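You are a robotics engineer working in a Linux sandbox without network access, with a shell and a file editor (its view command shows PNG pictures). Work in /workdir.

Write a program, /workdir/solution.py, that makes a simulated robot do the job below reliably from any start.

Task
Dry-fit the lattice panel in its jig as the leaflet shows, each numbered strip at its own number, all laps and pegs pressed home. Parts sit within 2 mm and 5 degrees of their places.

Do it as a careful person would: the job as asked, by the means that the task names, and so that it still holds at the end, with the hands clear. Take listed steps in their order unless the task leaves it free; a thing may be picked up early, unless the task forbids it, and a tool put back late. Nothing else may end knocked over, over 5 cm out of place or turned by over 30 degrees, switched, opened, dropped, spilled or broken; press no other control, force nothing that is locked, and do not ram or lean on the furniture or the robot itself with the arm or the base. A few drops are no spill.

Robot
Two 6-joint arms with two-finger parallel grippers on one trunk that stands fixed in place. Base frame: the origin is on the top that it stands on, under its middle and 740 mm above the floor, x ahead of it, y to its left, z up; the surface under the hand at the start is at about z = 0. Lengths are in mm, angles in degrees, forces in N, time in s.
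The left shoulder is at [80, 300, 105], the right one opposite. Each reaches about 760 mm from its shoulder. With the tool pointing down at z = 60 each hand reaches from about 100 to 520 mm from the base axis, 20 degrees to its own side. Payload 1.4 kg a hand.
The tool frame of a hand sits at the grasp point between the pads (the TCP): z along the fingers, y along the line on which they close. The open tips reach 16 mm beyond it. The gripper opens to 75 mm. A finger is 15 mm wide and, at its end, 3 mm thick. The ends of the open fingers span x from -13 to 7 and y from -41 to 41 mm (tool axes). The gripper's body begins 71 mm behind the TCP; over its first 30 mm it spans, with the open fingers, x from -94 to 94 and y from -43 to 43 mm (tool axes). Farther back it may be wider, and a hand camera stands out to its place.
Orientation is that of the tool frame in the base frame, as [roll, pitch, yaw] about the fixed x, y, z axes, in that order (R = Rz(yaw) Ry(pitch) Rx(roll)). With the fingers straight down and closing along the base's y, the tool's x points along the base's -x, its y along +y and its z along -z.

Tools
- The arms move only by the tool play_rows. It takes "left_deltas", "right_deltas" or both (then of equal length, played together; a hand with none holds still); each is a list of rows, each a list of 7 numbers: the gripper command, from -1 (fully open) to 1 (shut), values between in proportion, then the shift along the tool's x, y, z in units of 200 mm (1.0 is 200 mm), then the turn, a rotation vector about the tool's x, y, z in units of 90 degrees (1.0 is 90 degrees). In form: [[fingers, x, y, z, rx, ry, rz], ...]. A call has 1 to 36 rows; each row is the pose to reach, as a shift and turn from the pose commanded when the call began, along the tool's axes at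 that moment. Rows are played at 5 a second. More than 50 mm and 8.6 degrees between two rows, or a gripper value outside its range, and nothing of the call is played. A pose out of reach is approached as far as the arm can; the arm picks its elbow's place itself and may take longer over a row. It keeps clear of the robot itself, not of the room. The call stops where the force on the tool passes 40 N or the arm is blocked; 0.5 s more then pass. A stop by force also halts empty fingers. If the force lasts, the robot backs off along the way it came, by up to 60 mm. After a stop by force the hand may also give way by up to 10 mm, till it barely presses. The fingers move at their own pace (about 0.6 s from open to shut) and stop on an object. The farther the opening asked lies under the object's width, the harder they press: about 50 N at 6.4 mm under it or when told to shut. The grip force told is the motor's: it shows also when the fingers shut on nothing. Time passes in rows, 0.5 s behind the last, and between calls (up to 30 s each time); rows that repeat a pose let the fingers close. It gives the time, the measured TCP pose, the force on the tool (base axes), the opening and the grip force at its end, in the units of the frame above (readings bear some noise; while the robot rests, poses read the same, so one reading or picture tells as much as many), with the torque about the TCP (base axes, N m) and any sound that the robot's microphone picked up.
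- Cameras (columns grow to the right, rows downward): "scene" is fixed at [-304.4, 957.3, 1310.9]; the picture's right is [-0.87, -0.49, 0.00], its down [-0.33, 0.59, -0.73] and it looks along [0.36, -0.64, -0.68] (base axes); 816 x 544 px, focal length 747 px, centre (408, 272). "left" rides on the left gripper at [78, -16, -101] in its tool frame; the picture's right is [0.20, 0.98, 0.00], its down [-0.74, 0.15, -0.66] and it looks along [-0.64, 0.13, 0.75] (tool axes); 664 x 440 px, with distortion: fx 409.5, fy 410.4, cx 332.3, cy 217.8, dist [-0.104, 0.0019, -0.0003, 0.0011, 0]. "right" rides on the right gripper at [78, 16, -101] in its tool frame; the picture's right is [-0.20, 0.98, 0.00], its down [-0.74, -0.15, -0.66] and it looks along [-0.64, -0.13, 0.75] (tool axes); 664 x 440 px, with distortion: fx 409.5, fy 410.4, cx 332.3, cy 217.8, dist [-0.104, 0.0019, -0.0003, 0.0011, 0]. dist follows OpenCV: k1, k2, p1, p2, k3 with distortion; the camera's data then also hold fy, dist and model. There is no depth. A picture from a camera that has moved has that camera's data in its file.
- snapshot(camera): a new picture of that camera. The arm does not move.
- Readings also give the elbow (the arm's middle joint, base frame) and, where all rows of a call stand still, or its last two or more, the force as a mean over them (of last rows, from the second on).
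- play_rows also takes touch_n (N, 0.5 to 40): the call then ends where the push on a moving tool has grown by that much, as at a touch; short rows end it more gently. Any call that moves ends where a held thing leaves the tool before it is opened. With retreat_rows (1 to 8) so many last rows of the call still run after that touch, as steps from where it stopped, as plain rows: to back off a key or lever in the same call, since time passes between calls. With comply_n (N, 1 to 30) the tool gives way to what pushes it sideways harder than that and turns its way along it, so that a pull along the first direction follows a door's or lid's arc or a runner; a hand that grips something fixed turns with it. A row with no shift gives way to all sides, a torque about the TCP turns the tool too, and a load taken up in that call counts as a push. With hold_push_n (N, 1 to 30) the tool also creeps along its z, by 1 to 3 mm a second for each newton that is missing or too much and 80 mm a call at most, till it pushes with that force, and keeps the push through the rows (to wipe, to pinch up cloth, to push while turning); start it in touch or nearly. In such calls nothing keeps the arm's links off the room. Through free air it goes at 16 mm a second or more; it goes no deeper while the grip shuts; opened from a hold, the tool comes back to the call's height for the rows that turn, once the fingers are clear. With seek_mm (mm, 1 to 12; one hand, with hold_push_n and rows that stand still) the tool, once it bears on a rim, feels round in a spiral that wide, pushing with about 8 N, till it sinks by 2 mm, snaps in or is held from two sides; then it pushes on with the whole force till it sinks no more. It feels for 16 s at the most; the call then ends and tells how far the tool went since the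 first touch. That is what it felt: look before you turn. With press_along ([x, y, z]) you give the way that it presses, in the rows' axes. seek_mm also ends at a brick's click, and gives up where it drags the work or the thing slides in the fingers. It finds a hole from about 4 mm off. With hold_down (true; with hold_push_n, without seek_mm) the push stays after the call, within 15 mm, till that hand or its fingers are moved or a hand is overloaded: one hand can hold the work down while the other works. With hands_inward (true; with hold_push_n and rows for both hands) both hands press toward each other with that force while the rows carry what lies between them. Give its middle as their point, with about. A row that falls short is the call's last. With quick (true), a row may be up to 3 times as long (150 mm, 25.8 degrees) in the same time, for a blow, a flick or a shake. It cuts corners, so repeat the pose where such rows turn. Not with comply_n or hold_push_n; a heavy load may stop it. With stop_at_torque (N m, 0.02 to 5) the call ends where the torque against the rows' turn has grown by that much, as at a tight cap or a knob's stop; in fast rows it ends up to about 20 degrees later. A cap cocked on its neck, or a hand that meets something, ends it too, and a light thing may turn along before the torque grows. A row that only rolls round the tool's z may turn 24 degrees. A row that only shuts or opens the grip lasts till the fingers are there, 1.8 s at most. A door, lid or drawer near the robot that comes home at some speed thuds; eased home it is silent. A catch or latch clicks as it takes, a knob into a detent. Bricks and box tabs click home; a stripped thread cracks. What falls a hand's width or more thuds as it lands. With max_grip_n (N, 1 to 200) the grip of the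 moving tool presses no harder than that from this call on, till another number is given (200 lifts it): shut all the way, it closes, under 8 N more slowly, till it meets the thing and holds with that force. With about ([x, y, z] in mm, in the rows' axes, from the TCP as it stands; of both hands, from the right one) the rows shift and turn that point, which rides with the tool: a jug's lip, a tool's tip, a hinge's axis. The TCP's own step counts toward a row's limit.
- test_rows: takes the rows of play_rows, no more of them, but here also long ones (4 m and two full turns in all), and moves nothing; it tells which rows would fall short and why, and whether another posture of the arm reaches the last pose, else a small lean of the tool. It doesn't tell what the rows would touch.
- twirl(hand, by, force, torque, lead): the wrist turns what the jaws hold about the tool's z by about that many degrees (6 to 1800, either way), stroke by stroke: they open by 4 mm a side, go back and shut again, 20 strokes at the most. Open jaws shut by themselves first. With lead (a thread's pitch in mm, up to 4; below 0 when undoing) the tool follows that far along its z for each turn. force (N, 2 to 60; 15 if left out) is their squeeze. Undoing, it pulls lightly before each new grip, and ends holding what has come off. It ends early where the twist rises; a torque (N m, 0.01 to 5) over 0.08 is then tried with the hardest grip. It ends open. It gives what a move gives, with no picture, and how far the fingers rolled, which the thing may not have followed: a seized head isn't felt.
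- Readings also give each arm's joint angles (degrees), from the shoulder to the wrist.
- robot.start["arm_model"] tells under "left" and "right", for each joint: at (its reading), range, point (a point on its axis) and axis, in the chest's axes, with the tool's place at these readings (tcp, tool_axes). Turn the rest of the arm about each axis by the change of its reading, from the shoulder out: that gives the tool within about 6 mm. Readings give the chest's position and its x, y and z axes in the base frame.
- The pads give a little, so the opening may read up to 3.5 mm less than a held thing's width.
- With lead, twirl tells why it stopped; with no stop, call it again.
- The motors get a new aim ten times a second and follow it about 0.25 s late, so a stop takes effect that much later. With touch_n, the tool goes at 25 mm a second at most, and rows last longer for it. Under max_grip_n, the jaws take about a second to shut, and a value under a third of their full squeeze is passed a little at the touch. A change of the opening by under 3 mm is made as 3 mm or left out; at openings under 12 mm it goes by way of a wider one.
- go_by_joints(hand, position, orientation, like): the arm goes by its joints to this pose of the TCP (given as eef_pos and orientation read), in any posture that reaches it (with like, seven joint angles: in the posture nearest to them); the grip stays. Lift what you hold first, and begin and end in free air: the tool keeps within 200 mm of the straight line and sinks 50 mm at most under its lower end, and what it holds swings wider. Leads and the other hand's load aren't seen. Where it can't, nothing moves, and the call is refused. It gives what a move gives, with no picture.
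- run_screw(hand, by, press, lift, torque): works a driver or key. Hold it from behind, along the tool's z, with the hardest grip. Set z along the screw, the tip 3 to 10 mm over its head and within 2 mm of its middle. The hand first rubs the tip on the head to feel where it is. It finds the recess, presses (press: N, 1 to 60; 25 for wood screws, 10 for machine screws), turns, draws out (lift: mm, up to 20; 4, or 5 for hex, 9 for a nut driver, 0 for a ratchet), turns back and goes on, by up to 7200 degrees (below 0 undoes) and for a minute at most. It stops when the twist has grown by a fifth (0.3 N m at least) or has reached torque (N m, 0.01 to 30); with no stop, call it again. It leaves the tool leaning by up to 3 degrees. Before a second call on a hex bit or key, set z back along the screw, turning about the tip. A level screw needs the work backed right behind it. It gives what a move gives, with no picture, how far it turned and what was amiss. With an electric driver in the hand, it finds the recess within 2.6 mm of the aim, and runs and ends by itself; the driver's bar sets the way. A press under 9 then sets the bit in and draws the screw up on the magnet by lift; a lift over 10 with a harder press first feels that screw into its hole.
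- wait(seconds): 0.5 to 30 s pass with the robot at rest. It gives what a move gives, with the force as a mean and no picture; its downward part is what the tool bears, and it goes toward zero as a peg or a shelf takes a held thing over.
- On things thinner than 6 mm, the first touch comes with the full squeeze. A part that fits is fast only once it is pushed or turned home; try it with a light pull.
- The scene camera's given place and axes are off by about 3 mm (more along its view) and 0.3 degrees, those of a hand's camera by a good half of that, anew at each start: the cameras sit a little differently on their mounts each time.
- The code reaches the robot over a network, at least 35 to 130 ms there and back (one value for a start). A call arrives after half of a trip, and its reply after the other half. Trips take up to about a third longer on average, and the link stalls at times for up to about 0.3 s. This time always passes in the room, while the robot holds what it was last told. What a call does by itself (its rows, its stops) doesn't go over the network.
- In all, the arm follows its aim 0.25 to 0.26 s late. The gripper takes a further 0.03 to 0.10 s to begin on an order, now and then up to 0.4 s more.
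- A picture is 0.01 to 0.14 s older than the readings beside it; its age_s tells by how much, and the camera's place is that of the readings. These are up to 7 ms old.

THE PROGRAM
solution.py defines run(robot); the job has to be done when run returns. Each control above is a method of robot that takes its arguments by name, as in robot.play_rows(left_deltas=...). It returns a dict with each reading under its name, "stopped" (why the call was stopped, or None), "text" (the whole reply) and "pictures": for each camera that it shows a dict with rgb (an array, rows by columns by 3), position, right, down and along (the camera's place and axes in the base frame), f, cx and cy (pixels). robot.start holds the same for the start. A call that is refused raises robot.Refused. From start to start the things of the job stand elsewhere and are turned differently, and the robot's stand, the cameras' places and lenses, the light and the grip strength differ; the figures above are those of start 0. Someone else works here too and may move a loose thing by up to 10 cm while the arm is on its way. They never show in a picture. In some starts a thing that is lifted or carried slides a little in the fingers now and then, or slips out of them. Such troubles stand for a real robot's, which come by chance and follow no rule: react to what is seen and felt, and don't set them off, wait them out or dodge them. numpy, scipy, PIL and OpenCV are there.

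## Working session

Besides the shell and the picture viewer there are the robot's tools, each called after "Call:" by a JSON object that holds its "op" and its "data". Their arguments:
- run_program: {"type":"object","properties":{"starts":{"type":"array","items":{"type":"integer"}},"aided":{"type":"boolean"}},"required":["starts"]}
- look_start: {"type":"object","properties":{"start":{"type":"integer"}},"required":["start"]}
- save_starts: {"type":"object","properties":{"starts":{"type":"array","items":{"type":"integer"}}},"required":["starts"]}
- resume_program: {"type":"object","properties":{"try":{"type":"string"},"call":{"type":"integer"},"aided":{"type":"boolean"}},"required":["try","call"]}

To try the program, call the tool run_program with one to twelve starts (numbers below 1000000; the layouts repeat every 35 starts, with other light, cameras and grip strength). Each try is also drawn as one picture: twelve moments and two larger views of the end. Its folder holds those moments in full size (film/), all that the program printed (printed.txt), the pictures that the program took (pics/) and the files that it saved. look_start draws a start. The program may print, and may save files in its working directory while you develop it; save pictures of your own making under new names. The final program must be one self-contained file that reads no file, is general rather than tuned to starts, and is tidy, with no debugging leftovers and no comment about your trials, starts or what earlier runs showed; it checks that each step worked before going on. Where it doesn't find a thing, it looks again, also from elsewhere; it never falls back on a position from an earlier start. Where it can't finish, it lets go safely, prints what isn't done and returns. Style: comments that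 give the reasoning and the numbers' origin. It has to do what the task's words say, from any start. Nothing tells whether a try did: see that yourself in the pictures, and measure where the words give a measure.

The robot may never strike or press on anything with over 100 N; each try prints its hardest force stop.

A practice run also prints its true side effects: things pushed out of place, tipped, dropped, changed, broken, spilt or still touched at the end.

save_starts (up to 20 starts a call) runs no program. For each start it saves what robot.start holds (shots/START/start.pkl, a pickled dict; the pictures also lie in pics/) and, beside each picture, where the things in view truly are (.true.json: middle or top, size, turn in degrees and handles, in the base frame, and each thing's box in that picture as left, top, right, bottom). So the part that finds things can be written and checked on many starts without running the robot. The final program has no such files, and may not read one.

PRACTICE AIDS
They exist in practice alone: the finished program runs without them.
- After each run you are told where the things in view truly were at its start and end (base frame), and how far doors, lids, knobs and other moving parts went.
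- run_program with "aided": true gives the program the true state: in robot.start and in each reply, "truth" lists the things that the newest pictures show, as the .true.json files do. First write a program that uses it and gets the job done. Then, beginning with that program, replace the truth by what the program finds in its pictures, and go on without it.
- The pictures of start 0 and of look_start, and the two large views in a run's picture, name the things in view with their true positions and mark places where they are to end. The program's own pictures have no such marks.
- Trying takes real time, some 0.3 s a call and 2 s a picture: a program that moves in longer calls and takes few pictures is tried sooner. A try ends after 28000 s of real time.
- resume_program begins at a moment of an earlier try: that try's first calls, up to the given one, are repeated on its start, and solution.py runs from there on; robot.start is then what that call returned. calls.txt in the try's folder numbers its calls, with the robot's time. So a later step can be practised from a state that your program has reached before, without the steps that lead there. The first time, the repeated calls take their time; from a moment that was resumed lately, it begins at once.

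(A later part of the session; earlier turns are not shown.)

```bash
cd /workdir && cat src/f_planning.py; cat dev/dbg.py dev/x1.py; cut -c1-200 runs/031_start14/log.txt | grep -v '^look\|^  *$' | head -120
```

```text
# ------------------------------------------------------------------------------------------------
# Planning: room for the arm, ways through it, places to look from, and grasps
# ------------------------------------------------------------------------------------------------

SWAY = np.array([1, 1, .8, .5, .5, .4])  # how much a degree of each joint moves things about


class Space:
    """The obstacles for one arm."""

    def __init__(self, arm, blocks):
        self.arm = arm
        frames, self.halves, self.radii = (np.array(a) for a in zip(*blocks))
        self.frames = inv(frames)

    def distance(self, points):
        """From each point (N x 3) to the nearest obstacle."""
        nearest = np.full(len(points), 200.)
        low, high = points.min(0), points.max(0)
        middles = apply(self.frames, [(low + high) / 2])[:, 0]
        close = (norm(np.maximum(np.abs(middles) - self.halves, 0), axis=1) - self.radii
                 < norm(high - low) / 2 + 120)
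        for frame, half, radius in zip(self.frames[close], self.halves[close], self.radii[close]):
            beyond = np.abs(points @ frame[:3, :3].T + frame[:3, 3]) - half
            deepest = np.maximum(np.maximum(beyond[:, 0], beyond[:, 1]), beyond[:, 2])
            outside = np.maximum(beyond, 0)
            away = np.sqrt(np.einsum('ij,ij->i', outside, outside)) + np.minimum(deepest, 0)
            nearest = np.minimum(nearest, away - radius)
        return nearest

    def clearance(self, q, opening, load=None):
        """The least gap around arm, hand and load (kind, pose in the tool), for stacked q."""
        true = self.arm.calibration.true_joints(q)
        frames = [self.arm.calibration.root @ T for T in links(true)]
        hand = hand_balls(self.arm.side, opening)
        if load:
            hand = np.vstack([hand, part_balls(*load)])
        groups = [(frames[5], hand)] + [(frames[k], np.array(b)) for k, b in LINK_BALLS.items()]
        least = np.full(len(q), 200.)
        for frame, balls in groups:
            middles = apply(frame, balls[:, :3])
            gaps = self.distance(middles.reshape(-1, 3)).reshape(len(q), -1) - balls[:, 3]
            least = np.minimum(least, gaps.min(1))
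        if load:
            least = np.minimum(least, own_room(true, part_balls(*load), (42, 48, 48)))
        # What the robot allows has a margin in it already.
        allowance = self.arm.allowance(np.stack([q, true]), opening).min(0)
        return np.minimum(least, 2 * allowance + 1)

    def route(self, goal, opening, load, margin):
        """Waypoints from where the arm is to goal; None if no way is found."""
        ends = np.array([self.arm.plan, goal])
        end_tools, end_gaps = links(ends)[-1], self.clearance(ends, opening, load)
        if end_gaps[1] < 0:
            return None

        def walk(a, b):
            """The postures from a toward b as far as they have room, and whether that is all."""
            q = np.linspace(a, b, int(np.abs(b - a) @ SWAY / 2) + 3)
            # The full margin can't be had at ends that lie close to something; it is built up.
            away = norm(links(q)[-1][:, None, :3, 3] - end_tools[:, :3, 3], axis=2)
            needed = np.minimum((np.minimum(end_gaps, margin) - 1 + .08 * away).min(1), margin)
            roomy = self.clearance(q, opening, load) >= needed
            return q[:max(roomy.argmin(), 1)] if not roomy.all() else q, roomy.all()

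        def ways():
            """Straight, over the top, folded up, and along random trees grown from both ends."""
            yield list(ends)
            for height in (30, 60, 90, 120):
                yield [ends[0], *(raised(q, height) for q in ends), goal]
            yield [ends[0], *(folded(q) for q in ends), goal]
            trees = [[ends[0]]], [[goal]]
            for attempt in range(400):
                own, other = trees[attempt % 2], trees[1 - attempt % 2]
                branch = own[-1 - int(len(own) * RANDOM.random() ** 2)]
                q = branch[-1]
                lures = raised(q, 150), folded(q), other[0][0]
                aim = q + RANDOM.random() * (lures[RANDOM.integers(3)] - q) \
                    + RANDOM.normal(0, RANDOM.uniform(1, 10), 6) / SWAY ** 2
                steps = walk(q, aim.clip(LOWEST + 3, HIGHEST - 3))[0]
                if len(steps) > 3:
                    own.append(branch + [steps[-2]])
                    nearest = min(other, key=lambda each: np.abs(each[-1] - steps[-2]) @ SWAY)
                    if walk(steps[-2], nearest[-1])[1]:
                        yield (own[-1] + nearest[::-1])[::1 - 2 * (attempt % 2)]

        for way in ways():
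            if all(walk(a, b)[1] for a, b in zip(way, way[1:])):
                for k in list(range(len(way) - 2, 0, -1)):
                    if walk(way[k - 1], way[k + 1])[1]:
                        del way[k]
                return way[1:]
        return None


def raised(q, height):
    """The posture with the wrist so much higher, drawn in where the reach runs out."""
    tool = links(q)[-1]
    inward = -tool[:3, 3] * (1, 1, 0) / norm(tool[:2, 3])
    trials = joints(pose((0, 0, height) + np.arange(0, 200, 10)[:, None] * inward) @ tool)
    usable = trials[:, 2] > LOWEST[2] + 3
    return trials[usable.argmax()].clip(LOWEST + 3, HIGHEST - 3) if usable.any() else q


def folded(q):
    """The parked posture, swung and rolled like q."""
    return np.r_[q[0], PARKED[1:5], q[5]]


def part_balls(kind, T):
    kind, T = kind.upright, T @ kind.origin
    if kind is PEG:
        return np.c_[apply(T, [(0, 0, z) for z in np.linspace(4, 31, 5)]), np.full(5, 4.5)]
    xs = np.linspace(-1, 1, int(kind.length / 14)) * (kind.length / 2 - 6)
    ys, zs, radius = ((-8, 8), (8,), 9.5) if kind.width > kind.height else ((0,), (5, 13), 6)
    middles = list(itertools.product(xs, ys, zs))
    return np.c_[apply(T, middles), np.full(len(middles), radius)]


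def viewpoints(arm, view, points, weights, distances, opening):
    """Postures that show weighted points, and how well: nothing hidden, from above and near."""
    count = 5000
    targets = points[RANDOM.choice(len(points), count, p=weights / weights.sum())]
    targets[::2] = weights @ points / weights.sum()
    root = arm.calibration.root
    swing = np.degrees(np.arctan2(*(targets[:, :2] - root[:2, 3]).T[::-1]))
    tools = (turn(Z, swing + RANDOM.uniform(-150, 150, count)) @ turn(X, RANDOM.normal(0, 15, count))
             @ DOWN @ turn(Y, RANDOM.uniform(-35, 35, count)))
    cameras = tools @ arm.calibration.mount
    rays = np.c_[RANDOM.uniform(-.5, .5, count), RANDOM.uniform(-.4, 0, count), np.ones(count)]
    rays *= RANDOM.uniform(*distances, count)[:, None] / norm(rays, axis=1, keepdims=True)
    cameras[:, :3, 3] = targets - (cameras[:, :3, :3] @ rays[..., None])[..., 0]
    q = arm.solve(cameras @ inv(arm.calibration.mount))
    keep = np.flatnonzero(leeway(q) > 5)[:500]
    q, cameras = q[keep], cameras[keep]

    local = apply(inv(cameras), points)
    xy = local[..., :2] / np.maximum(local[..., 2:], 1)
    step = 8
    rays = view.grid(step)
    hand = [(gripper_shape(opening + 4), up(inv(arm.calibration.mount), 1000))]
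    hidden = (cast(shift(z=1000), hand, rays.reshape(-1, 2))[3] == 0).reshape(rays.shape[:2])
    column, row = np.moveaxis((view.pixel(xy) / step).round().astype(int), -1, 0)
    seen = view.inside(xy, 20) & ~hidden[row.clip(0, len(hidden) - 1),
                                         column.clip(0, hidden.shape[1] - 1)]
    distance = norm(local, axis=2)
    steepness = (cameras[:, None, 2, 3] - points[:, 2]) / distance
    quality = ((steepness - .4) / .4).clip(0, 1) * (1.2 * distances[1] / distance).clip(0, 1) ** 3
    return q, (seen * quality) @ weights


def grasps(kind):
    """Tool poses on an upright part, and what speaks against each.

    The fingers close across the part. They may lean along it: leaning outward adds reach.
    """
    tools, costs = [], []
    depths = (kind.depth, 5.5) if kind in (CROSS, LONG) else (kind.depth,)
    for hold, lean, flip, depth in itertools.product(kind.holds, range(-30, 41, 10), kind.flips,
                                                     depths):
        tool = turn(Z, flip) @ DOWN @ turn(Y, -lean)
        tips = apply(tool, [(-6, 0, TIP), (5.5, 0, TIP)])
        # The middle of the pads' contact with the part goes to the hold.
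        middle = tips[:, 0].mean() + tool[0, 2] / tool[2, 2] * depth / 2
        tools.append(shift(hold - middle, 0, kind.height - depth - tips[:, 2].min()) @ tool)
        costs.append((lean / 20) ** 2 + (hold / 40) ** 2 + 1.5 * (kind.depth - depth))
    return np.array(tools), np.array(costs)


HOVER = 32  # lifts a part out of any rack or notch with 15 mm to spare


def strain(arm, tools):
    """What speaks against working at these tool poses; inf if they are out of reach."""
    q = arm.solve(np.stack([tools, up(tools, HOVER + 4)]))
    room = leeway(q).min(0)
    return np.where(room > 3, 12 / np.maximum(room, 3), np.inf), q[0]




# ---- dev only ----
import pickle, time, traceback, io, glob, os
np.set_printoptions(precision=2, suppress=True, linewidth=200)
class Spy:
    def __init__(s, robot): s.r=robot; s.start=robot.start; s.Refused=robot.Refused; s.n=0; s.pics=0; s.truth=None; s.clock=0; s.rows=[]
    def __getattr__(s, name):
        def call(**kw):
            s.n+=1; rep=getattr(s.r,name)(**kw); s.last=rep; s.clock=rep.get('clock',s.clock)
            CALLS.append((s.n,name,kw,{k:v for k,v in rep.items() if k not in ('pictures','text','truth')}))
            if name=='snapshot': s.pics+=1; s.truth=rep.get('truth')
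            odd=[l for l in rep['text'].split('\n') if l.strip() and not l.startswith(('left_','right_','chest','clock','left j','right j'))]
            if name!='snapshot' and (rep.get('stopped') or any(w in rep['text'] for w in ('out of reach','sound','heard','click','thud')) or 'seek_mm' in kw): print('  !',s.n,odd)
            return rep
        return call
SPY=[None]; CALLS=[]; PLAYS=[]
_play=Arm.play
def play(self,aims):
    try: _play(self,aims)
    finally: PLAYS.append(dict(n=SPY[0].n,side=self.side,aims=np.array(aims),q=self.q,plan=self.plan,force=self.force,joints=np.array(SPY[0].last[self.side+'_joint angles']),pos=np.array(SPY[0].last[self.side+'_eef_pos']),load=bool(self.load)))
Arm.play=play
def trace(*a):
    flush()
    if TRACE: print('   ',SPY[0].n,*[round(float(x),2) if isinstance(x,(float,np.floating)) else x for x in a])
TRACE=True
LOOKS=[]
_Fit=Fit
class Fit(_Fit):
    last=None
    def __init__(s,*a): super().__init__(*a); Fit.last=s
_look=Workshop.look
def look(self,arm):
    v=_look(self,arm); f=Fit.last
    if VERBOSE or (f.count>50 and not v.anchored): print('    %d look'%self.robot.n,arm.side,f.x,round(f.share,2),f.count)
    LOOKS.append(dict(n=self.robot.n,side=arm.side,camera=v.camera,q=arm.q,aim=arm.aim,heading=arm.heading,gap=arm.gap,anchored=v.anchored,info=f.information,mount=arm.calibration.mount,load=arm.load and (arm.load[0].kind.name,arm.load[1]),grey=v.grey,
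        parts=[(STANCES.index(p.kind),p.pose,p.fitted) for p in self.parts],truth=self.robot.truth,base=self.base))
    return v
Workshop.look=look
VERBOSE=False
def listing(w):
    for p in w.parts: print('  ',p.kind.name,None if p.pose is None else untwist(p.pose),p.number or '','fitted' if p.fitted else '')
def dump(): pickle.dump(LOOKS,open('looks.pkl','wb')); pickle.dump((CALLS,PLAYS),open('calls.pkl','wb'))
# checkpoints
def _cls(): return {c.__name__:c for c in globals().values() if isinstance(c,type) and c.__module__==Part.__module__}
def save(w):
    names=_cls()
    class P(pickle.Pickler):
        def persistent_id(s,o):
            if isinstance(o,Kind): return ('kind',STANCES.index(o))
            if isinstance(o,Shape) and any(o is k.shape for k in KINDS): return ('shape',[k.shape for k in KINDS].index(o))
            if isinstance(o,np.ndarray) and any(o is T for _,T in STOCK): return ('slot',[o is T for _,T in STOCK].index(True))
            if isinstance(o,Spy): return ('robot',)
            if isinstance(o,type) and o.__name__ in names: return ('class',o.__name__)
    keep={}
    for k,v in w.views.items():
        keep[k]=dict(v.__dict__)
        for a in ('rgb','ycc','hue'): v.__dict__.pop(a,None)
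        v.hand=[]
    b=w.__dict__.pop('begin',None)
    with open('ck_%d.pkl'%w.robot.n,'wb') as f: P(f).dump(w)
    for k,v in w.views.items(): v.__dict__.update(keep[k])
def load(robot,run,n):
    names=_cls(); spy=Spy(robot); spy.n=n; SPY[0]=spy
    class U(pickle.Unpickler):
        def persistent_load(s,p): return (STANCES[p[1]] if isinstance(p[1],int) else {k.name:k for k in KINDS}[p[1]]) if p[0]=='kind' else KINDS[p[1]].shape if p[0]=='shape' else STOCK[p[1]][1] if p[0]=='slot' else spy if p[0]=='robot' else names[p[1]]
    return U(open(sorted(glob.glob('/workdir/runs/%s*/ck_%d.pkl'%(run,n)))[0],'rb')).load()
def fresh(robot,cls):
    SPY[0]=Spy(robot); return cls(SPY[0])
def run(robot, job=None):
    w=fresh(robot,Builder)
    import sys
    real=sys.stdout; buf=io.StringIO(); sys.stdout=buf
    def whole():
        try: (job or Builder.build)(w)
        except Trouble as t: print('Giving up:',t)
        finally: w.finish()
    try: guarded(w,whole)
    finally: sys.stdout=real
    open('log.txt','w').write(buf.getvalue())
    L=buf.getvalue().split('\n')
    print('\n'.join(l[:130] for l in L if l.startswith(('Setback','Trying','END','Trace','  File','Not done','Giving')) or 'Error' in l or 'DROPPED' in l or 'tamped' in l)[-1200:])
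ck 42 t 145
    42 plan 1.28 stile right [-18.25   0.    24.     0.   180.     0.  ] [   9.52 -243.48    0.25   -0.05    0.24   -1.37] -> goal [67.  0. 12.  0.  0. 90.]
    44 refit [-0.7  -0.03  0.12 -0.07 -0.22 -0.18]
    49 gripped [ 0.93  0.24  1.   -0.16  0.23 -0.11] 31.2 [-0.1  0.7  0.3]
    51 in hand [ 0.92 -0.06 -0.33 -0.05 -0.53 -0.03] 0.74 90 | [ 1.24 -0.06 -0.61 -0.09 -1.11  0.07] 0.77 86
    53 in hand [-0.25 -0.31 -0.25 -0.05 -0.64 -0.28] 0.48 91 | [ 0.57 -0.2  -0.52 -0.13 -2.91  0.13] 0.59 82
    sink 3 0.5,-0.4,8.7 v-0.2,-0.2,2.5 P-0.4,2.1,-0.0
ck 63 t 181
    65 plan 4.22 stile right [  55.83    0.     24.8    -0.   -170.     -0.  ] [  20.52 -297.46    0.57    0.07    0.03   -0.16] -> goal [-67.   0.  12.   0.   0. -90.]
    67 refit [ 0.17 -0.35  0.69 -0.12 -0.11  0.07]
    72 gripped [ 0.85  0.97 -0.4  -0.16  0.18 -0.06] 31.2 [-0.5 -0.7 -0.3]
    74 in hand [-0.09 -0.22 -0.36 -0.09 -0.2   0.12] 0.8 77 | [-0.04 -0.28 -0.8  -0.12 -0.06  0.08] 0.82 78
    76 in hand [ 0.07 -0.11 -0.25 -0.06  0.19 -0.03] 0.66 78 | [ 0.12 -0.14 -0.49 -0.07  0.28 -0.05] 0.67 79
    sink 3 0.1,1.4,9.9 v-0.9,1.0,2.8 P0.3,0.9,0.3
ck 86 t 218
    92 seating st[-0.3  0.1]0.6 st[0.3 0.9]0.5
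    92 seating
ck 92 t 235
    92 plan 1.04 rail right [ -2.32   0.    24.71   0.   170.     0.  ] [  19.88 -428.83    3.81   -1.19   -0.67  -38.34] -> goal [   0. -157.   12.    0.    0.    0.]
    96 refit [-0.71  0.15 -3.13  0.05  0.81 -0.16]
    101 gripped [-0.01  0.44 -0.05  0.05 -0.   -0.1 ] 30.9 [ 0.1  0.2 -0.3]
    103 in hand [ 0.73 -0.15  0.22 -0.02 -0.14  0.15] 0.82 97 | [ 0.61 -0.13  0.32 -0.   -0.14  0.15] 0.82 97
  ! 104 ['stopped in row 9 (right hand): the held thing left the tool; the commanded pose is now the measured one']
Setback: the right arm was stopped: stopped in row 9 (right hand): the held thing left the tool; the commanded pose is now the measured one.
ck 104 t 263
    104 DROPPED rail [  35.72 -217.29   49.9    -0.11   -0.52  -10.77]
    112 plan 2.68 rail right [   4.25    0.     24.92 -177.27    0.     31.26] [ 267.06 -351.98   -0.1    -0.17   -0.02 -175.86] -> goal [  0. 157.  12.   0.   0. 180.]
    114 refit [ 0.58  0.29  0.51  0.   -0.01 -0.14]
    119 gripped [ 0.84  0.83  0.52 -0.02  0.02  0.22] 30.8 [ 1.5 -0.6 -0.1]
    121 in hand [-0.94  0.13 -0.28  0.   -0.12  0.25] 0.73 94 | [-1.02  0.14 -0.36  0.03 -0.1   0.26] 0.74 95
    124 in hand [-0.07  0.02 -0.09  0.02 -0.11 -0.13] 0.48 98 | [-0.21  0.08 -0.24  0.02 -0.05 -0.1 ] 0.49 97
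    sink 4 -3.9,-1.8,11.3 >-0.2,1.7,7.1 t2.7,-0.7,3.3 P-0.2,0.5,0.6
ck 137 t 326
    141 refit [-0.17 -0.15  0.18 -0.02 -0.07  0.1 ]
    146 gripped [-0.06  0.2  -0.42 -0.09  0.14 -0.15] 15.1 [-0.2 -1.1 -0.2]
    148 in hand [ 1.05 -0.33 -0.02  0.11  0.33  0.54] 0.4 92 | [ 1.65 -0.29 -0.38  0.05  3.95  0.14] 0.62 90
    153 gripped [ 1.96  3.24 -1.98 -0.9   1.01  1.33] 31.2 [-0.9  0.6 -0.2]
    156 in hand [-1.75  0.2   0.13  0.06 -0.02 -1.14] 0.47 108 | [ 0.79  0.    2.69  0.03 -0.86 -1.67] 0.64 103
    159 in hand [-0.24 -0.3  -0.03  0.01  0.08  0.15] 0.71 110 | [-0.3  -0.32 -0.09  0.01  0.1   0.15] 0.71 110
    164 down [-2.11 -0.25  0.65 -0.22  0.11 -0.02] [-0.3  0.4  1.1]
ck 167 t 392
    169 plan 7.03 rail left [   2.32    0.     24.71 -179.32    0.     15.69] [194.84 497.97  -0.     0.    -0.   149.98] -> stop [-164.64   43.3     0.      0.      0.     90.  ]
    171 refit [ 0.25 -4.46  0.01 -0.04  0.08 -0.21]
    176 gripped [-4.72  1.11 -6.21 -0.27 -0.09  0.29] 30.8 [-0.2 -0.1 -0.8]
    178 in hand [ 0.02 -0.69  0.16 -0.02  0.22  0.36] 0.18 86 | [-3.06 -0.3   4.79 -0.03  0.03 -0.2 ] 0.74 94
    180 in hand [ 0.15  0.04  0.07 -0.06 -0.02 -0.02] 0.7 94 | [ 0.23  0.05  0.12 -0.05 -0.02 -0.02] 0.7 94
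    185 down [ 0.38 -0.18  1.16 -0.08 -0.16 -0.09] [ 0.3 -0.6  0.3]
ck 188 t 425
    190 plan 1.02 rail right [ -2.32   0.    24.71   0.   170.     0.  ] [-164.46   43.67    0.     -0.     -0.     89.91] -> goal [   0. -157.   12.    0.    0.    0.]
    193 refit [-1.97  0.65  1.14 -0.02 -0.11 -0.08]
    198 gripped [-0.16  0.64 -0.6   0.21 -0.08  0.25] 30.9 [ 0.   0.2 -0.2]
    200 in hand [-0.08 -0.02 -0.15 -0.01  0.05  0.22] 0.77 94 | [-0.06 -0.03 -0.22 -0.03  0.02  0.22] 0.78 94
    202 in hand [ 0.11  0.03 -0.03 -0.   -0.   -0.02] 0.54 95 | [ 0.14  0.02 -0.05 -0.01 -0.01 -0.02] 0.54 95
    sink 4 3.8,-1.0,9.9 >-1.3,-0.3,6.9 t-2.9,-0.6,1.8 P-0.8,-0.4,0.9
ck 215 t 473
    231 seating st[-0.2  0. ]0.6 st[-0.6  0.1]0.4 ra[-0.2 -0.1]0.3 ra[-0.4  0.1]0.5
    231 seating
ck 231 t 526
    231 plan 5.33 peg right [ -4.6    0.    36.79   0.   140.     0.  ] [  2.5 405.    5.    0.    0.    0. ] -> goal [  67. -157.   12.    0.    0.    0.]
    233 refit [ 0.34  1.9  -0.78 -0.   -0.03  0.19]
    238 gripped [ 1.53 -0.28  0.96  0.07  0.13  0.1 ] 6.3 [0.  2.2 2.3]
    240 in hand [ 0.59  0.28  0.17  0.02 -0.03  0.04] 0.84 29 | [ 0.54  0.08  0.29  0.01 -0.1   0.04] 0.84 29
    242 in hand [-0.14 -0.05 -0.07  0.    0.01  0.05] 0.86 29 | [-0.12  0.04 -0.13  0.01  0.03  0.05] 0.86 29
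    sink 16 1.7,-0.4,18.0 v-0.8,0.7,15.1 ~-0.6,-0.5,15.2 p0.7,0.2,14.5 ~0.7,1.4,15.0 p1.0,1.0,14.2 ~2.9,1.6,14.8 p2.1,0.4,14.2 ~0.3,1.4,13.9 p0.7,0.3,5.4 v0.4,2.0,6.1 ~0.4,0.6,6.0 p0.7,1.0,4.4 ~0.5,0.
ck 270 t 613
    271 plan 7.14 peg left [ -0.25   0.    37.     0.   180.     0.  ] [ 92.5 405.    5.    0.    0.    0. ] -> stop [-131.12  134.43    0.      0.      0.     75.  ]
    274 refit [-0.08  0.26  0.38 -0.02  0.01  0.13]
    279 gripped [ 0.73 -0.3  -2.37  0.   -0.41  0.34] 6.4 [-1.4 -0.4  0.4]
    281 in hand [-0.27  0.16  0.03  0.02  0.02 -0.01] 0.43 15 | [-0.27  0.04  0.37  0.01 -0.    0.  ] 0.36 20
    283 in hand [-0.94 -0.16 -0.03 -0.01 -0.06 -0.  ] 0.18 19 | [-1.97 -0.   -0.09  0.01 -3.63 -0.  ] 0.19 15
    288 down [-0.05  1.17 -1.66  0.18 -0.13  0.09] [-0.1  0.7  1.4]
ck 291 t 660
    293 plan 1.24 peg right [ -1.79   0.    37.71   0.   170.     0.  ] [-130.    134.79   -0.     -0.     -0.    -74.91] -> goal [ -67. -157.   12.    0.    0.    0.]
    296 refit [-0.05 -2.38  0.73 -0.18 -0.04  0.29]
    301 gripped [-0.3   1.55  0.77 -0.25  0.09 -0.2 ] 6.6 [ 0.1  0.3 -0.3]
    303 in hand [ 0.02  0.15 -0.    0.    0.01  0.02] 0.61 21 | [ 0.07  0.17 -0.08  0.01  0.24  0.02] 0.58 22
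    305 in hand [2.14 0.36 0.02 0.01 0.   0.01] 0.04 30 | [-0.8  -0.06 -0.98  0.02 -3.97 -0.  ] 0.04 23
  ! 314 ["right hand out of reach, approached as far as the arm can: row 3 (row 3: the arm would meet the robot's body; short by 12.0 mm and 2.0 degrees)"]
Setback: the right arm was stopped: at its reach.
    sink 5 0.1,-0.0,18.2 v-0.1,-0.6,12.8 ~-0.7,-0.2,12.7 p0.7,-0.4,3.4 v0.1,-0.2,2.1
ck 314 t 709
    319 in hand [ 2.3  -0.45 -0.14 -0.04 -0.06 -0.  ] 0.04 28 | [ 0.18 -0.16 -3.21 -0.02 -0.29  0.  ] 0.06 23
    324 down [ 0.21  0.04  0.65  0.12  0.03 -0.17] [ 0.  -0.5  2.6]
    327 plan 1.62 peg right [ -3.16   0.    37.92   0.   160.     0.  ] [  30.3  -243.98   -0.      0.     -0.   -165.17] -> goal [-67. 157.  12.   0.   0.   0.]
Setback: the peg is not where it was.
ck 329 t 742
    333 look right [ 0.49  0.24 -0.15 -0.05  0.    0.02] 0.38 230
    361 look right [-0.05 -0.7  -0.08  0.06  0.43  0.26] 0.4 421
    373 look right [ 0.17  0.57  0.68 -0.08  0.   -0.08] 0.3 322
    386 look right [-0.01  0.65 -0.34  0.07  0.05  0.09] 0.35 352
    388 look right [-0.77  0.01  0.89  0.04  0.06 -0.02] 0.31 139
    420 look right [-0.59  0.01  0.39 -0.1  -0.09  0.07] 0.09 147
    430 plan 1.39 peg left [   1.3    0.    37.8   -0.  -170.    -0. ] [ 47.5 405.    5.    0.    0.    0. ] -> goal [ 67. 157.  12.   0.   0.   0.]
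Setback: the peg is not where it was.
ck 433 t 1114
    471 look left [-0.68 -0.25  0.49  0.03  0.04 -0.07] 0.44 502
    538 plan 1.34 peg left [ -1.79   0.    37.71   0.   170.     0.  ] [-42.5 405.    5.    0.    0.    0. ] -> goal [ 67. 157.  12.   0.   0.   0.]
    540 refit [ 0.16  0.05 -0.1  -0.02 -0.01  0.06]
    545 gripped [-0.9   1.05 -0.4  -0.17 -0.07  0.31] 6.6 [-1.2 -0.2 -0.4]
    547 in hand [ 1.2   0.57  0.09 -0.03 -0.09 -0.01] 0.58 27 | [-0.39  0.37  0.62  0.02 -3.2  -0.01] 0.6 27
    549 in hand [ 0.02  0.43  0.08 -0.02  0.01 -0.02] 0.12 24 | [-0.59  0.11  0.75  0.03  2.44  0.01] 0.11 28
    sink 8 -0.5,0.7,18.0 v0.9,0.3,13.7 ~-0.1,1.3,12.9 p-0.5,2.4,6.6 v0.3,0.7,6.3 ~-0.1,1.6,6.4 p-0.7,2.2,-0.5 P-1.4,1.2,-1.5
ck 565 t 1532
    580 look left [ 0.11 -0.08  0.34  0.03  0.06 -0.02] 0.43 146
    582 look left [-0.09 -0.33 -0.22 -0.02 -0.04 -0.23] 0.45 444
    616 look right [ 0.14 -0.36  0.84  0.03  0.13  0.16] 0.44 201
    676 plan 7.13 peg left [ -0.25   0.    37.     0.   180.     0.  ] [ 47.5 405.    5.    0.    0.    0. ] -> stop [-157.4   127.81    0.     -0.     -0.   -150.  ]
    679 refit [ 0.18  0.25  0.35 -0.02 -0.    0.04]
    684 gripped [-0.46 -0.44 -2.13 -0.08  0.13  0.1 ] 6.6 [-0.5  0.  -0.1]
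    686 in hand [ 1.73  1.35  0.21  0.14 -0.04 -0.  ] 0.37 14 | [-0.38  0.29  3.74  0.03 -1.68 -0.  ] 0.27 14
    688 in hand [ 1.83  1.33  0.22  0.14 -0.04 -0.  ] 0.41 14 | [-0.08  0.36  3.26  0.04 -2.03  0.  ] 0.38 13
    693 down [ 0.65  2.51 -2.04  0.48 -0.21 -0.13] [0.6 0.5 0.9]
ck 696 t 1953
    808 look left [0. 0. 0. 0. 0. 0.] 0.0 56
    811 plan 1.23 peg right [ -1.79   0.    37.71   0.   170.     0.  ] [-156.12  130.06   -0.      0.     -0.    -15.13] -> goal [ -67. -157.   12.    0.    0.    0.]
    814 refit [-2.62 -0.98  0.23 -0.07  0.17  0.33]
    819 gripped [-0.27 -0.35 -0.71  0.01 -0.01  0.11] 6.4 [-0.1 -0.2  0.5]
    821 in hand [0.16 0.52 0.08 0.06 0.01 0.01] 0.65 24 | [ 0.08  0.25  0.5   0.03 -0.04  0.01] 0.68 23
    823 in hand [1.4  0.08 0.03 0.02 0.14 0.01] 0.13 30 | [-0.65  0.04  0.25  0.   -5.25  0.  ] 0.1 23
  ! 829 ["right hand out of reach, approached as far as the arm can: row 3 (row 3: the arm would meet the robot's body; short by 13.0 mm and 3.0 degrees)"]
```

```bash
cd /workdir && grep -n 'plan.*peg' runs/031_start19/log.txt | head -1; awk '/plan.*peg/{f=1} f' runs/031_start19/log.txt | cut -c1-220 | grep -v 'in hand' | head -30; echo ------ 21; awk '/plan.*peg/{f=1} f' runs/031_start21/log.txt | cut -c1-220 | head -70
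```

```text
45:    197 plan 1.76 peg right [ -3.16   0.    37.92   0.   160.     0.  ] [-42.5 405.    5.    0.    0.    0. ] -> goal [  67. -157.   12.    0.    0.    0.]
    197 plan 1.76 peg right [ -3.16   0.    37.92   0.   160.     0.  ] [-42.5 405.    5.    0.    0.    0. ] -> goal [  67. -157.   12.    0.    0.    0.]
    199 refit [ 0.01  0.09  0.1  -0.    0.01 -0.25]
    204 gripped [ 0.77  0.31 -0.22  0.04  0.12  0.02] 6.7 [-0.3  0.7  1.2]
    sink 10 -0.5,-0.0,17.4 v-0.5,0.4,13.8 ~-0.0,-0.6,12.7 p-0.7,-0.7,6.0 v-0.5,0.0,6.3 ~0.6,-0.3,6.3 p-1.2,-0.3,5.5 ~0.2,1.0,5.9 p-0.7,-0.8,-1.2 P-0.8,-0.7,-1.5
ck 227 t 513
    228 plan 2.03 peg right [ -3.16   0.    37.92   0.   160.     0.  ] [  2.5 405.    5.    0.    0.    0. ] -> goal [ -67. -157.   12.    0.    0.    0.]
    230 refit [ 0.14 -0.03  0.18 -0.02 -0.02  0.11]
    235 gripped [ 1.52  1.3   1.37  0.13  0.16 -0.13] 6.7 [-0.2  0.1  1. ]
  ! 251 ["right hand out of reach, approached as far as the arm can: row 3 (row 3: the arm would meet the robot's body; short by 6.0 mm and 1.0 degrees)"]
Setback: the right arm was stopped: at its reach.
    sink 7 0.0,-0.2,18.7 v0.1,0.4,14.0 ~0.2,-0.2,13.0 p0.7,-1.5,6.8 v1.3,0.0,5.4 ~1.9,-0.1,5.5 p1.0,-1.2,-0.2
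ck 251 t 560
    261 down [ 0.62  0.59 13.71  0.97 -0.63 -0.13] [-2.9 -0.2 10.3]
Setback: something is in the way of the peg.
ck 261 t 579
    270 down [ 0.14 -1.04 -0.28 -0.15  0.08 -0.26] [-0.1  0.6  3.3]
    273 plan 1.39 peg right [   1.3    0.    37.8   -0.  -170.    -0. ] [  61.52 -212.      0.      0.      0.    -90.26] -> goal [ 67. 157.  12.   0.   0.   0.]
    275 refit [-0.37  0.49 -0.27 -0.11  0.    0.03]
    280 gripped [ 0.31  1.98  1.18 -0.53  0.13  0.05] 6.4 [-0.2  0.5 -0.2]
    sink 5 -0.5,-0.6,19.8 v0.8,-0.1,14.0 ~-0.9,0.8,13.0 p-2.2,0.4,-1.0 P-2.0,-0.1,-1.8
ck 296 t 642
    297 plan 2.9 peg right [   2.69    0.     38.09   -0.   -160.     -0.  ] [ 47.5 405.    5.    0.    0.    0. ] -> goal [ -67. -157.   12.    0.    0.    0.]
Setback: the peg is not where it was.
ck 299 t 647
    309 plan 1.7 peg left [ -0.25   0.    37.     0.   180.     0.  ] [ 47.5 405.    5.    0.    0.    0. ] -> goal [-67. 157.  12.   0.   0.   0.]
    312 refit [ 0.14  0.41 -0.16 -0.01 -0.02  0.02]
    317 gripped [ 0.   -0.29  1.12  0.25  0.02  0.15] 6.7 [-0.8 -0.2  2. ]
    sink 6 0.3,-0.6,18.1 v0.1,-0.6,12.3 v-0.0,-1.1,8.8 ~0.4,-0.3,8.5 p0.5,1.5,-0.7 P1.2,-0.4,-1.3
ck 335 t 736
    337 plan 3.21 peg right [ -4.18   0.    37.61   0.   150.     0.  ] [ 92.5 405.    5.    0.    0.    0. ] -> goal [ -67. -157.   12.    0.    0.    0.]
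------ 21
    253 plan 3.15 peg right [ -4.18   0.    37.61   0.   150.     0.  ] [ 47.5 405.    5.    0.    0.    0. ] -> goal [  67. -157.   12.    0.    0.    0.]
    258 refit [ 0.1   0.59 -0.17 -0.04 -0.09 -0.46]
    263 gripped [ 1.18 -0.61  1.89  0.14  0.01  0.17] 6.7 [-0.7 -1.2  0.4]
    265 in hand [0.36 0.31 0.18 0.09 0.29 0.02] 0.73 32 | [0.44 0.02 0.46 0.01 0.97 0.  ] 0.8 29
    267 in hand [0.03 0.04 0.01 0.04 0.16 0.  ] 0.51 30 | [ 0.06  0.04  0.01  0.01  0.32 -0.01] 0.52 30
    sink 4 0.1,0.7,19.5 v0.3,1.3,12.1 v0.1,1.4,2.0 P0.7,-0.2,-1.7
ck 277 t 675
    278 plan 4.54 peg right [   2.69    0.     38.09   -0.   -160.     -0.  ] [  2.5 405.    5.    0.    0.    0. ] -> goal [ -67. -157.   12.    0.    0.    0.]
Setback: the peg is not where it was.
ck 280 t 686
    289 plan 1.39 peg left [ -1.79   0.    37.71   0.   170.     0.  ] [-42.5 405.    5.    0.    0.    0. ] -> goal [-67. 157.  12.   0.   0.   0.]
    293 refit [-0.1   0.18  0.05  0.03  0.01 -0.16]
    298 gripped [-0.03  0.61 -0.96  0.04  0.12  0.04] 6.4 [-0.7 -0.2 -0.4]
    300 in hand [ 0.88  0.21  0.02  0.03 -0.01 -0.02] 0.85 23 | [ 0.98  0.21  0.08  0.02  0.34 -0.02] 0.85 23
    302 in hand [ 0.76 -0.83 -0.01 -0.03  0.01  0.02] 0.06 26 | [-2.2   0.18 -2.39  0.02 -1.54  0.  ] 0.07 25
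    sink 14 -0.2,1.4,19.6 v-0.3,0.6,15.1 ~-2.3,1.3,15.5 p-2.9,1.4,15.5 ~-3.5,1.5,15.3 p-3.9,2.9,15.5 ~-1.1,1.8,15.1 p-1.2,2.6,15.3 ~-1.1,-0.5,14.7 p-0.1,0.8,5.3 v0.6,0.1,5.6 ~0.1,0.6,5.6 p0.5,1.9,-0.7 P-0.2,2.0,-1.6
ck 327 t 803
    328 plan 4.54 peg right [   2.69    0.     38.09   -0.   -160.     -0.  ] [  2.5 405.    5.    0.    0.    0. ] -> goal [ -67. -157.   12.    0.    0.    0.]
Setback: the peg is not where it was.
ck 332 t 822
    340 plan 1.44 peg left [ -1.79   0.    37.71   0.   170.     0.  ] [ 92.5 405.    5.    0.    0.    0. ] -> goal [ 67. 157.  12.   0.   0.   0.]
Setback: the peg is not where it was.
ck 343 t 866
    348 plan 3.43 peg left [   2.69    0.     38.09   -0.   -160.     -0.  ] [  2.5 405.    5.    0.    0.    0. ] -> goal [ 67. 157.  12.   0.   0.   0.]
Setback: the peg is not where it was.
ck 352 t 896
    353 plan 1.33 peg left [ -1.79   0.    37.71   0.   170.     0.  ] [ 92.5 405.    5.    0.    0.    0. ] -> goal [ 67. 157.  12.   0.   0.   0.]
    355 refit [ 0.02  0.    0.16 -0.02  0.01  0.16]
    360 gripped [ 0.88  1.15 -1.52 -0.24  0.41 -0.1 ] 6.7 [0.1 0.7 0.2]
    362 in hand [ 0.81 -0.08  0.    0.   -0.02  0.01] 0.46 24 | [ 1.27 -0.14 -0.86  0.   -0.47  0.01] 0.47 24
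    364 in hand [-0.32 -0.01 -0.02  0.   -0.   -0.  ] 0.01 23 | [ 1.92  0.13  1.1   0.01 -1.42 -0.  ] 0.01 21
    sink 10 -0.1,0.9,19.0 v-0.8,0.7,15.1 ~-0.2,0.8,13.9 p0.6,1.0,5.8 v0.5,0.2,5.7 ~1.3,1.2,5.8 p1.9,2.5,5.6 ~0.8,0.1,5.6 p0.3,1.2,-2.3 P0.2,1.0,-2.3
ck 383 t 956
Setback: no peg is found that can be brought to its place.
ck 384 t 957
Setback: no peg is found that can be brought to its place.
ck 385 t 964
Setback: no peg is found that can be brought to its place.
ck 386 t 972
Setback: no peg is found that can be brought to its place.
ck 387 t 980
Setback: no peg is found that can be brought to its place.
ck 388 t 988
Setback: no peg is found that can be brought to its place.
ck 389 t 999
Setback: no peg is found that can be brought to its place.
Giving up: the pegs could not be fitted
Not done: peg (near right), cross strip (1), cross strip (2), cross strip (3), cross strip (4), cross strip (5), cross strip (6), cross strip (7), long strip (far), long strip (near).
END calls 393 pics 70 cpu 130
```

```bash
cd /workdir && echo ------ 23; awk '/plan.*peg/{f=1} f' runs/031_start23/log.txt | cut -c1-200 | grep -v 'in hand\|gripped\|refit' | head -40; echo ---- 18; grep -B4 -A3 '  ! ' runs/031_start18/log.txt | cut -c1-200 | head -70
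```

```text
------ 23
    208 plan 2.76 peg right [   2.69    0.     38.09   -0.   -160.     -0.  ] [  2.5 405.    5.    0.    0.    0. ] -> goal [  67. -157.   12.    0.    0.    0.]
Setback: the peg is not where it was.
ck 212 t 523
    218 plan 1.3 peg left [ -1.79   0.    37.71   0.   170.     0.  ] [  2.5 405.    5.    0.    0.    0. ] -> goal [ 67. 157.  12.   0.   0.   0.]
    sink 5 -1.3,-0.0,17.4 v0.2,0.1,14.1 ~1.3,-0.6,14.1 p1.0,0.9,-0.8 P0.7,1.4,-1.4
ck 242 t 593
    243 plan 3.18 peg right [ -4.18   0.    37.61   0.   150.     0.  ] [ 47.5 405.    5.    0.    0.    0. ] -> goal [  67. -157.   12.    0.    0.    0.]
    sink 8 0.4,-0.6,18.6 v-0.1,0.5,13.5 ~-0.5,0.1,13.3 p0.1,-1.6,6.6 v0.4,-0.6,4.4 ~-0.2,0.1,4.7 p-0.4,-2.1,0.3 P-0.2,-2.2,-0.6
ck 272 t 655
    273 plan 1.09 peg left [ -1.79   0.    37.71   0.   170.     0.  ] [ 92.5 405.    5.    0.    0.    0. ] -> goal [-67. 157.  12.   0.   0.   0.]
Setback: the peg is not where it was.
ck 276 t 664
    279 plan 1.26 peg left [ -1.79   0.    37.71   0.   170.     0.  ] [ 92.5 405.    5.    0.    0.    0. ] -> goal [-67. 157.  12.   0.   0.   0.]
Setback: the peg is not where it was.
ck 281 t 678
    284 plan 1.67 peg left [ -1.79   0.    37.71   0.   170.     0.  ] [ 92.5 405.    5.    0.    0.    0. ] -> goal [-67. 157.  12.   0.   0.   0.]
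    sink 8 -0.5,-0.5,18.9 v0.6,-0.2,14.8 ~-0.7,-1.1,14.0 p0.3,-0.3,6.7 v0.5,-0.5,6.5 ~0.4,-0.5,7.0 p0.1,-0.8,0.2 P-0.9,-1.4,-0.5
ck 311 t 739
Setback: no peg is found that can be brought to its place.
ck 312 t 740
Setback: no peg is found that can be brought to its place.
ck 313 t 742
Setback: no peg is found that can be brought to its place.
ck 314 t 743
Setback: no peg is found that can be brought to its place.
ck 315 t 745
Setback: no peg is found that can be brought to its place.
ck 316 t 746
Setback: no peg is found that can be brought to its place.
ck 317 t 748
Setback: no peg is found that can be brought to its place.
Giving up: the pegs could not be fitted
Not done: peg (near right), cross strip (1), cross strip (2), cross strip (3), cross strip (4), cross strip (5), cross strip (6), cross strip (7), long strip (far), long strip (near).
END calls 321 pics 56 cpu 57
---- 18
    176 down [ 0.55 -0.35  0.38 -0.08 -0.26  0.13] [0.1 1.2 1.1]
ck 179 t 404
    181 plan 0.95 rail left [   0.25    0.     24.   -180.      0.      0.  ] [-220.69  140.35    0.      0.      0.    120.13] -> goal [  0. 157.  12.   0.   0. 180.]
    184 refit [0.76 1.77 0.18 0.01 0.07 0.09]
  ! 186 ["left hand out of reach, approached as far as the arm can: row 2 (row 2: the arm would meet the robot's body; short by 6.0 mm and 0.0 degrees)"]
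Setback: the left arm was stopped: at its reach.
ck 186 t 421
    189 plan 2.05 rail left [   4.25    0.     24.92 -177.27    0.     31.26] [-222.6   140.12    0.18   -0.07    0.05  120.22] -> goal [  0. 157.  12.   0.   0. 180.]
    191 refit [ 0.27  0.17  0.29 -0.01  0.07  0.02]
  ! 194 ["left hand out of reach, approached as far as the arm can: row 2 (row 2: the arm would meet the robot's body; short by 6.0 mm and 0.0 degrees)"]
Setback: the left arm was stopped: at its reach.
ck 194 t 431
    197 plan 2.81 rail left [   0.25    0.     24.   -180.      0.      0.  ] [-222.88  140.27    0.47   -0.14    0.09  120.24] -> goal [  0. 157.  12.   0.   0. 180.]
    200 refit [-0.15 -0.08 -0.18 -0.03  0.    0.  ]
  ! 203 ["left hand out of reach, approached as far as the arm can: row 2 (row 2: the arm would meet the robot's body; short by 4.0 mm and 0.0 degrees)"]
Setback: the left arm was stopped: at its reach.
ck 203 t 441
    206 plan 2.52 rail left [   4.25    0.     24.92 -177.27    0.     31.26] [-222.74  140.18    0.3    -0.17    0.06  120.24] -> goal [  0. 157.  12.   0.   0. 180.]
    208 refit [ 0.07  0.08  0.1  -0.01  0.04 -0.  ]
  ! 211 ["left hand out of reach, approached as far as the arm can: row 2 (row 2: the arm would meet the robot's body; short by 3.0 mm and 0.0 degrees)"]
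Setback: the left arm was stopped: at its reach.
ck 211 t 451
    214 plan 2.89 rail left [ -35.75    0.     24.   -180.      0.      0.  ] [-222.85  140.2     0.4    -0.22    0.08  120.24] -> goal [  0. 157.  12.   0.   0. 180.]
```

```bash
cd /workdir && cat dev/xlib.py | head -60; cat tmp/q6.py; cat dev/build.sh; ls dev tmp | head -150 | tr '\n' ' '; grep -l test_rows dev/*.py tmp/*.py
```

```text
NOTES=[]
def note(tag,o):
    if tag=='' and NOTES: flush()
    NOTES.append(tag+'%.1f,%.1f,%.1f'%tuple(o[:3]))
def flush():
    if NOTES: print('    sink',len(NOTES),' '.join(NOTES)); NOTES.clear()
def checkpoint(w):
    flush(); save(w); print('ck',w.robot.n,'t',round(w.robot.clock))
def guarded(w,f):
    try: f()
    except Exception: traceback.print_exc()
    flush(); dump()
    print('END calls',w.robot.n,'pics',w.robot.pics,'cpu',round(time.process_time()))
def resumed(robot,run,n):
    w=load(robot,run,n); w.__class__=Builder; w.__dict__.setdefault('setbacks',0)
    w.begin=lambda: None
    return w
exec(open('/workdir/dev/mock.py').read().split("if __name__")[0])
exec(open('/workdir/dev/dbg.py').read()); TRACE=False
def lastck(run): return max(int(f.split('_')[-1][:-4]) for f in glob.glob('/workdir/runs/%s/ck_*.pkl'%run))
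#!/bin/bash
# usage: dev/build.sh [dev files to append]  -> solution.py
cd /workdir; cat src/[a-z]_*.py "$@" > solution.py; python3 -m py_compile solution.py && rm -rf __pycache__
dev: base.py boot.py build.sh cal0.py dbg.py e1.py e2.py e3.py e4.py fing.py geo0.py geo1.py geo2.py geo3.py kin0.py lib.py mock.py mont.py ovl.py rect.py stat.py tri.py vis0.py x1.py x2.py x3.py x4.py x5.py x6.py x7.py xlib.py  tmp: a.png b.png ba.pkl bar.pkl cams.pkl e.pkl i1.py i2.py i3.py jig.pkl k1.py keep.pkl m0.txt m1.py m1.txt m2.py m3.py m4.py o1.txt o2.txt p1.py p2.py p3.py p4.py p5.py q1.py q2.py q3.py q4.py q5.py q6.py q7.py q8.py r1.py r2.py r3.py s1.py s2.py s3.py s4.py seat.pkl src_ctx5 src_ctx7 truth.txt v1.py v2.py v3.py dev/x3.py
dev/x7.py
```

```bash
cd /workdir && cat src/b_things.py | sed -n 60,247p
```

```text
        return np.c_[apply(T, self.edges[:, :3]), self.edges[:, 3:6] @ T[:3, :3].T,
                     self.edges[:, 6]]

    def moved(self, T):
        shape = Shape()
        for corners, _, material in self.pieces:
            shape.hull(apply(T, corners), material)
        shape.edges = self.edges_at(T)
        return shape


def circle(radius, z):
    angles = np.radians(np.arange(0, 360, 30))
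    return np.c_[radius * 1.02 * np.cos(angles), radius * 1.02 * np.sin(angles), np.full(12, z)]


def lands(half, cuts, width):
    """The stretches of -half..half that are left between cuts of that width."""
    ends = [-half] + [cut + side * width / 2 for cut in cuts for side in (-1, 1)] + [half]
    return list(zip(ends[::2], ends[1::2]))


def block(xs, ys, zs):
    """An obstacle: pose of its middle, half sizes, and a radius that it is blown up by."""
    return pose(np.mean([xs, ys, zs], 1)), np.ptp([xs, ys, zs], axis=1) / 2, 0


def capsule(a, b, radius):
    a, b = np.array(a, float), np.array(b, float)
    axes = np.linalg.svd((b - a)[None])[2].T
    return pose((a + b) / 2, axes), np.array([norm(b - a) / 2, 0, 0]), radius


NUMBER_Y = {n: (4 - n) * PITCH for n in range(1, 8)}
CROSS_SLOTS = [shift(25 + 41 * k, 290, 7) @ turn(Z, 90) for k in range(-3, 4)]
LONG_SLOTS = [shift(170 + 19 * k, 0, 7) @ turn(Z, 90) for k in (-1, 1)]
PEG_SLOTS = [shift(25 + 45 * k, 405, 5) for k in (-1.5, -.5, .5, 1.5)]
CORNERS = [shift(x, y, FLOOR) for y in (-157, 157) for x in (67, -67)]


def jig_shape():
    shape = Shape()
    base = (-111.5, 111.5), (-189.5, 189.5), (0, FLOOR)
    shape.box(*base, PLY, 6)
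    shape.blocks.append(block(*base))
    for side in (-1, 1):
        for axis, outer, half in ((X, 109.5, 187.5), (Y, 187.5, POCKET[X])):
            inner = POCKET[axis]  # with a lead-in chamfer, 1.6 wide and 2.1 high
            profile = np.array([(inner, FLOOR), (outer, FLOOR), (outer, FENCE),
                                (inner + 1.6, FENCE), (inner, FENCE - 2.1)]) * (side, 1)
            shape.loft([np.insert(profile, 1 - axis, end, 1) for end in (-half, half)], PINE, 5)
            spans = [(side * inner, side * outer), (-half, half)][::1 - 2 * axis]
            shape.blocks.append(block(*spans, (FLOOR, FENCE)))
        for y in (-165.2, 165.2):
            shape.disc(side * 97.5, y, FENCE, 3.6, STEEL)
        for number, middle in NUMBER_Y.items():
            for y in middle + TALLY * (np.arange(number) - (number - 1) / 2):
                shape.line((side * 87, y, FENCE), (side * 92, y, FENCE), 2.5, INK)
    return shape


def rack_shape(slots, half_x, half_y, half_slot):
    """A board of 12 mm with slots along y, 7.5 wide and 5 deep."""
    shape = Shape()
    x, y = np.mean(slots, 0)[:2, 3]
    xs = (x - half_x, x + half_x)
    shape.box(xs, (y - half_y, y + half_y), (0, 7), PINE, 6)
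    shape.blocks.append(block(xs, (y - half_y, y + half_y), (0, 12)))
    for a, b in lands(half_x, [slot[0, 3] - x for slot in slots], 7.5):
        shape.box((x + a, x + b), (y - half_slot, y + half_slot), (7, 12), PINE, 6)
    for side in (-1, 1):
        shape.box(xs, (y + side * half_slot, y + side * half_y), (7, 12), PINE, 6)
    return shape


def peg_block_shape():
    shape = Shape()
    spans = (-65, 115), (389, 421), (0, 16)
    shape.box(*spans, PINE, 4)
    shape.blocks.append(block(*spans))
    return shape


def leaflet_shape():
    """The leaflet leans back behind the long strips. It only hides things and is in the way."""
    shape = Shape()
    shape.hull([(x, y, z) for x, z in ((212, 0), (390, 260), (425, 260), (425, 0))
                for y in (-220, 220)], PAPER)
    face = shift(215) @ turn(Y, 36) @ shift(60, 0, 150)
    shape.blocks.append((face, np.array([60, 218, 155]), 0))
    return shape


def room_shape():
    shape = Shape()
    far = (-2000, 2000)
    shape.blocks = [block((428, 900), far, far),                # the wall behind the leaflet
                    block(far, (-1200, -608), far),             # the wall beside the loose parts
                    block((-220, 430), (625, 1500), (0, 50)),   # the kit on the next table
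                    block((200, 430), (690, 1500), (0, 260))]   # and its leaflet
    return shape


def frame_shape(half, shoulder, notches, lap):
    """A stile or rail: 32 x 16, notches 7 deep on its +y side, a half lap at each end."""
    shape = Shape()
    shape.box((-shoulder, shoulder), (-16, 9), (0, 16), WOOD)
    for xs in lands(shoulder, notches, 7.2):
        shape.box(xs, (9, 16), (0, 16), WOOD)
    for side in (-1, 1):
        shape.box((side * shoulder, side * half), (-16, 16), lap, WOOD)
        for z, facing in zip(lap, (-1, 1)):
            shape.disc(side * (half - 16), 0, z, 4.1, HOLE, facing)
    return shape


def strip_shape(half, notches, back, teeth):
    """A strip of 6 x 18 on edge: unbroken over the heights of back, notched over those of teeth."""
    shape = Shape()
    shape.box((-half, half), (-3, 3), back, WOOD)
    for xs in lands(half, notches, 6.8):
        shape.box(xs, (-3, 3), teeth, WOOD)
    return shape


def peg_shape():
    shape = Shape()
    shape.loft([circle(2.8, 0), circle(4, 1.5), circle(4, 33.5), circle(2.8, 35)], DOWEL)
    return shape


class Kind:
    """A kind of part. Its frame lies under its middle, with x along its length.

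    holds: where along x the fingers find unbroken sides; depth: how far down they may reach
    before a rack or fence is in the way; alike: the turns that leave the part as it was.
    """

    def __init__(self, name, count, shape, holds, depth, alike):
        self.name, self.count, self.shape = name, count, shape
        self.holds, self.depth, self.alike = holds, depth, alike
        self.length, self.width, self.height = np.ptp(shape.corners, axis=0)
        self.weight = 5.5e-6 * self.length * self.width * self.height  # hardwood, less the notches
        shape.blocks.append(block(*zip(shape.corners.min(0), shape.corners.max(0))))
        self.upright, self.origin = self, pose()
        self.flips = (0, 180) if len(alike) == 1 else (0,)  # the ways round that differ

    def apart(self, A, B):
        """How far the part's corners move, at the most, between two poses."""
        moves = apply(A @ self.alike, self.shape.corners) - apply(B, self.shape.corners)
        return norm(moves, axis=2).max(1).min()

    def toppled(self, tumble, hold, depth, alike=(0,)):
        """The same part as it may lie after a fall; origin is where its upright frame is then."""
        corners = apply(tumble, self.shape.corners)
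        low, high = corners.min(0), corners.max(0)
        origin = shift(*-(low + high)[:2] / 2, -low[2]) @ tumble
        kind = Kind(self.name, self.count, self.shape.moved(origin), (-hold, hold), depth,
                    turn(Z, alike))
        kind.upright, kind.origin = self, origin
        return kind


SEVEN, TWO = sorted(NUMBER_Y.values()), (-PITCH / 2, PITCH / 2)
STILE = Kind('stile', 2, frame_shape(173, 140.6, SEVEN, (0, 8)),
             (-90, -54, -18, 18, 54, 90), 8, turn(Z, [0]))
RAIL = Kind('rail', 2, frame_shape(83, 50.4, TWO, (8, 16)), (-36, 0, 36), 8, turn(Z, [0]))
PEG = Kind('peg', 4, peg_shape(), (0,), 14, turn(Z, np.arange(0, 360, 15)))
CROSS = Kind('cross strip', 7, strip_shape(57.5, TWO, (0, 8.7), (8.7, 18)),
             (-34, -5, 0, 5, 34), 10.5, turn(Z, [0, 180]))
LONG = Kind('long strip', 2, strip_shape(147.5, SEVEN, (9.3, 18), (0, 9.3)),
            (-90, -54, -18, 18, 54, 90), 10.5, turn(Z, [0, 180]))
KINDS = (STILE, RAIL, PEG, CROSS, LONG)
# Toppled parts are taken off their middles, which leaves room for the other hand.
STANCES = [*KINDS, PEG.toppled(turn(Y, 90), 11, 7, (0, 180)),
           *(kind.toppled(turn(X, roll), hold, 10)
             for kind, hold in ((STILE, 54), (RAIL, 36)) for roll in (90, 180, 270)),
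           *(kind.toppled(turn(X, roll), hold, depth, alike)
             for kind, hold in ((CROSS, 34), (LONG, 54))
             for roll, depth, alike in ((90, 5, (0,)), (180, 10.5, (0, 180))))]
SLOTS = {CROSS: CROSS_SLOTS, LONG: LONG_SLOTS, PEG: PEG_SLOTS}

FIXTURE = [(shape, pose()) for shape in (
    jig_shape(), rack_shape(CROSS_SLOTS, 140, 66, 59.5), rack_shape(LONG_SLOTS, 30, 162, 149.5),
    peg_block_shape())]
LEAFLET, ROOM = (leaflet_shape(), pose()), (room_shape(), pose())
```

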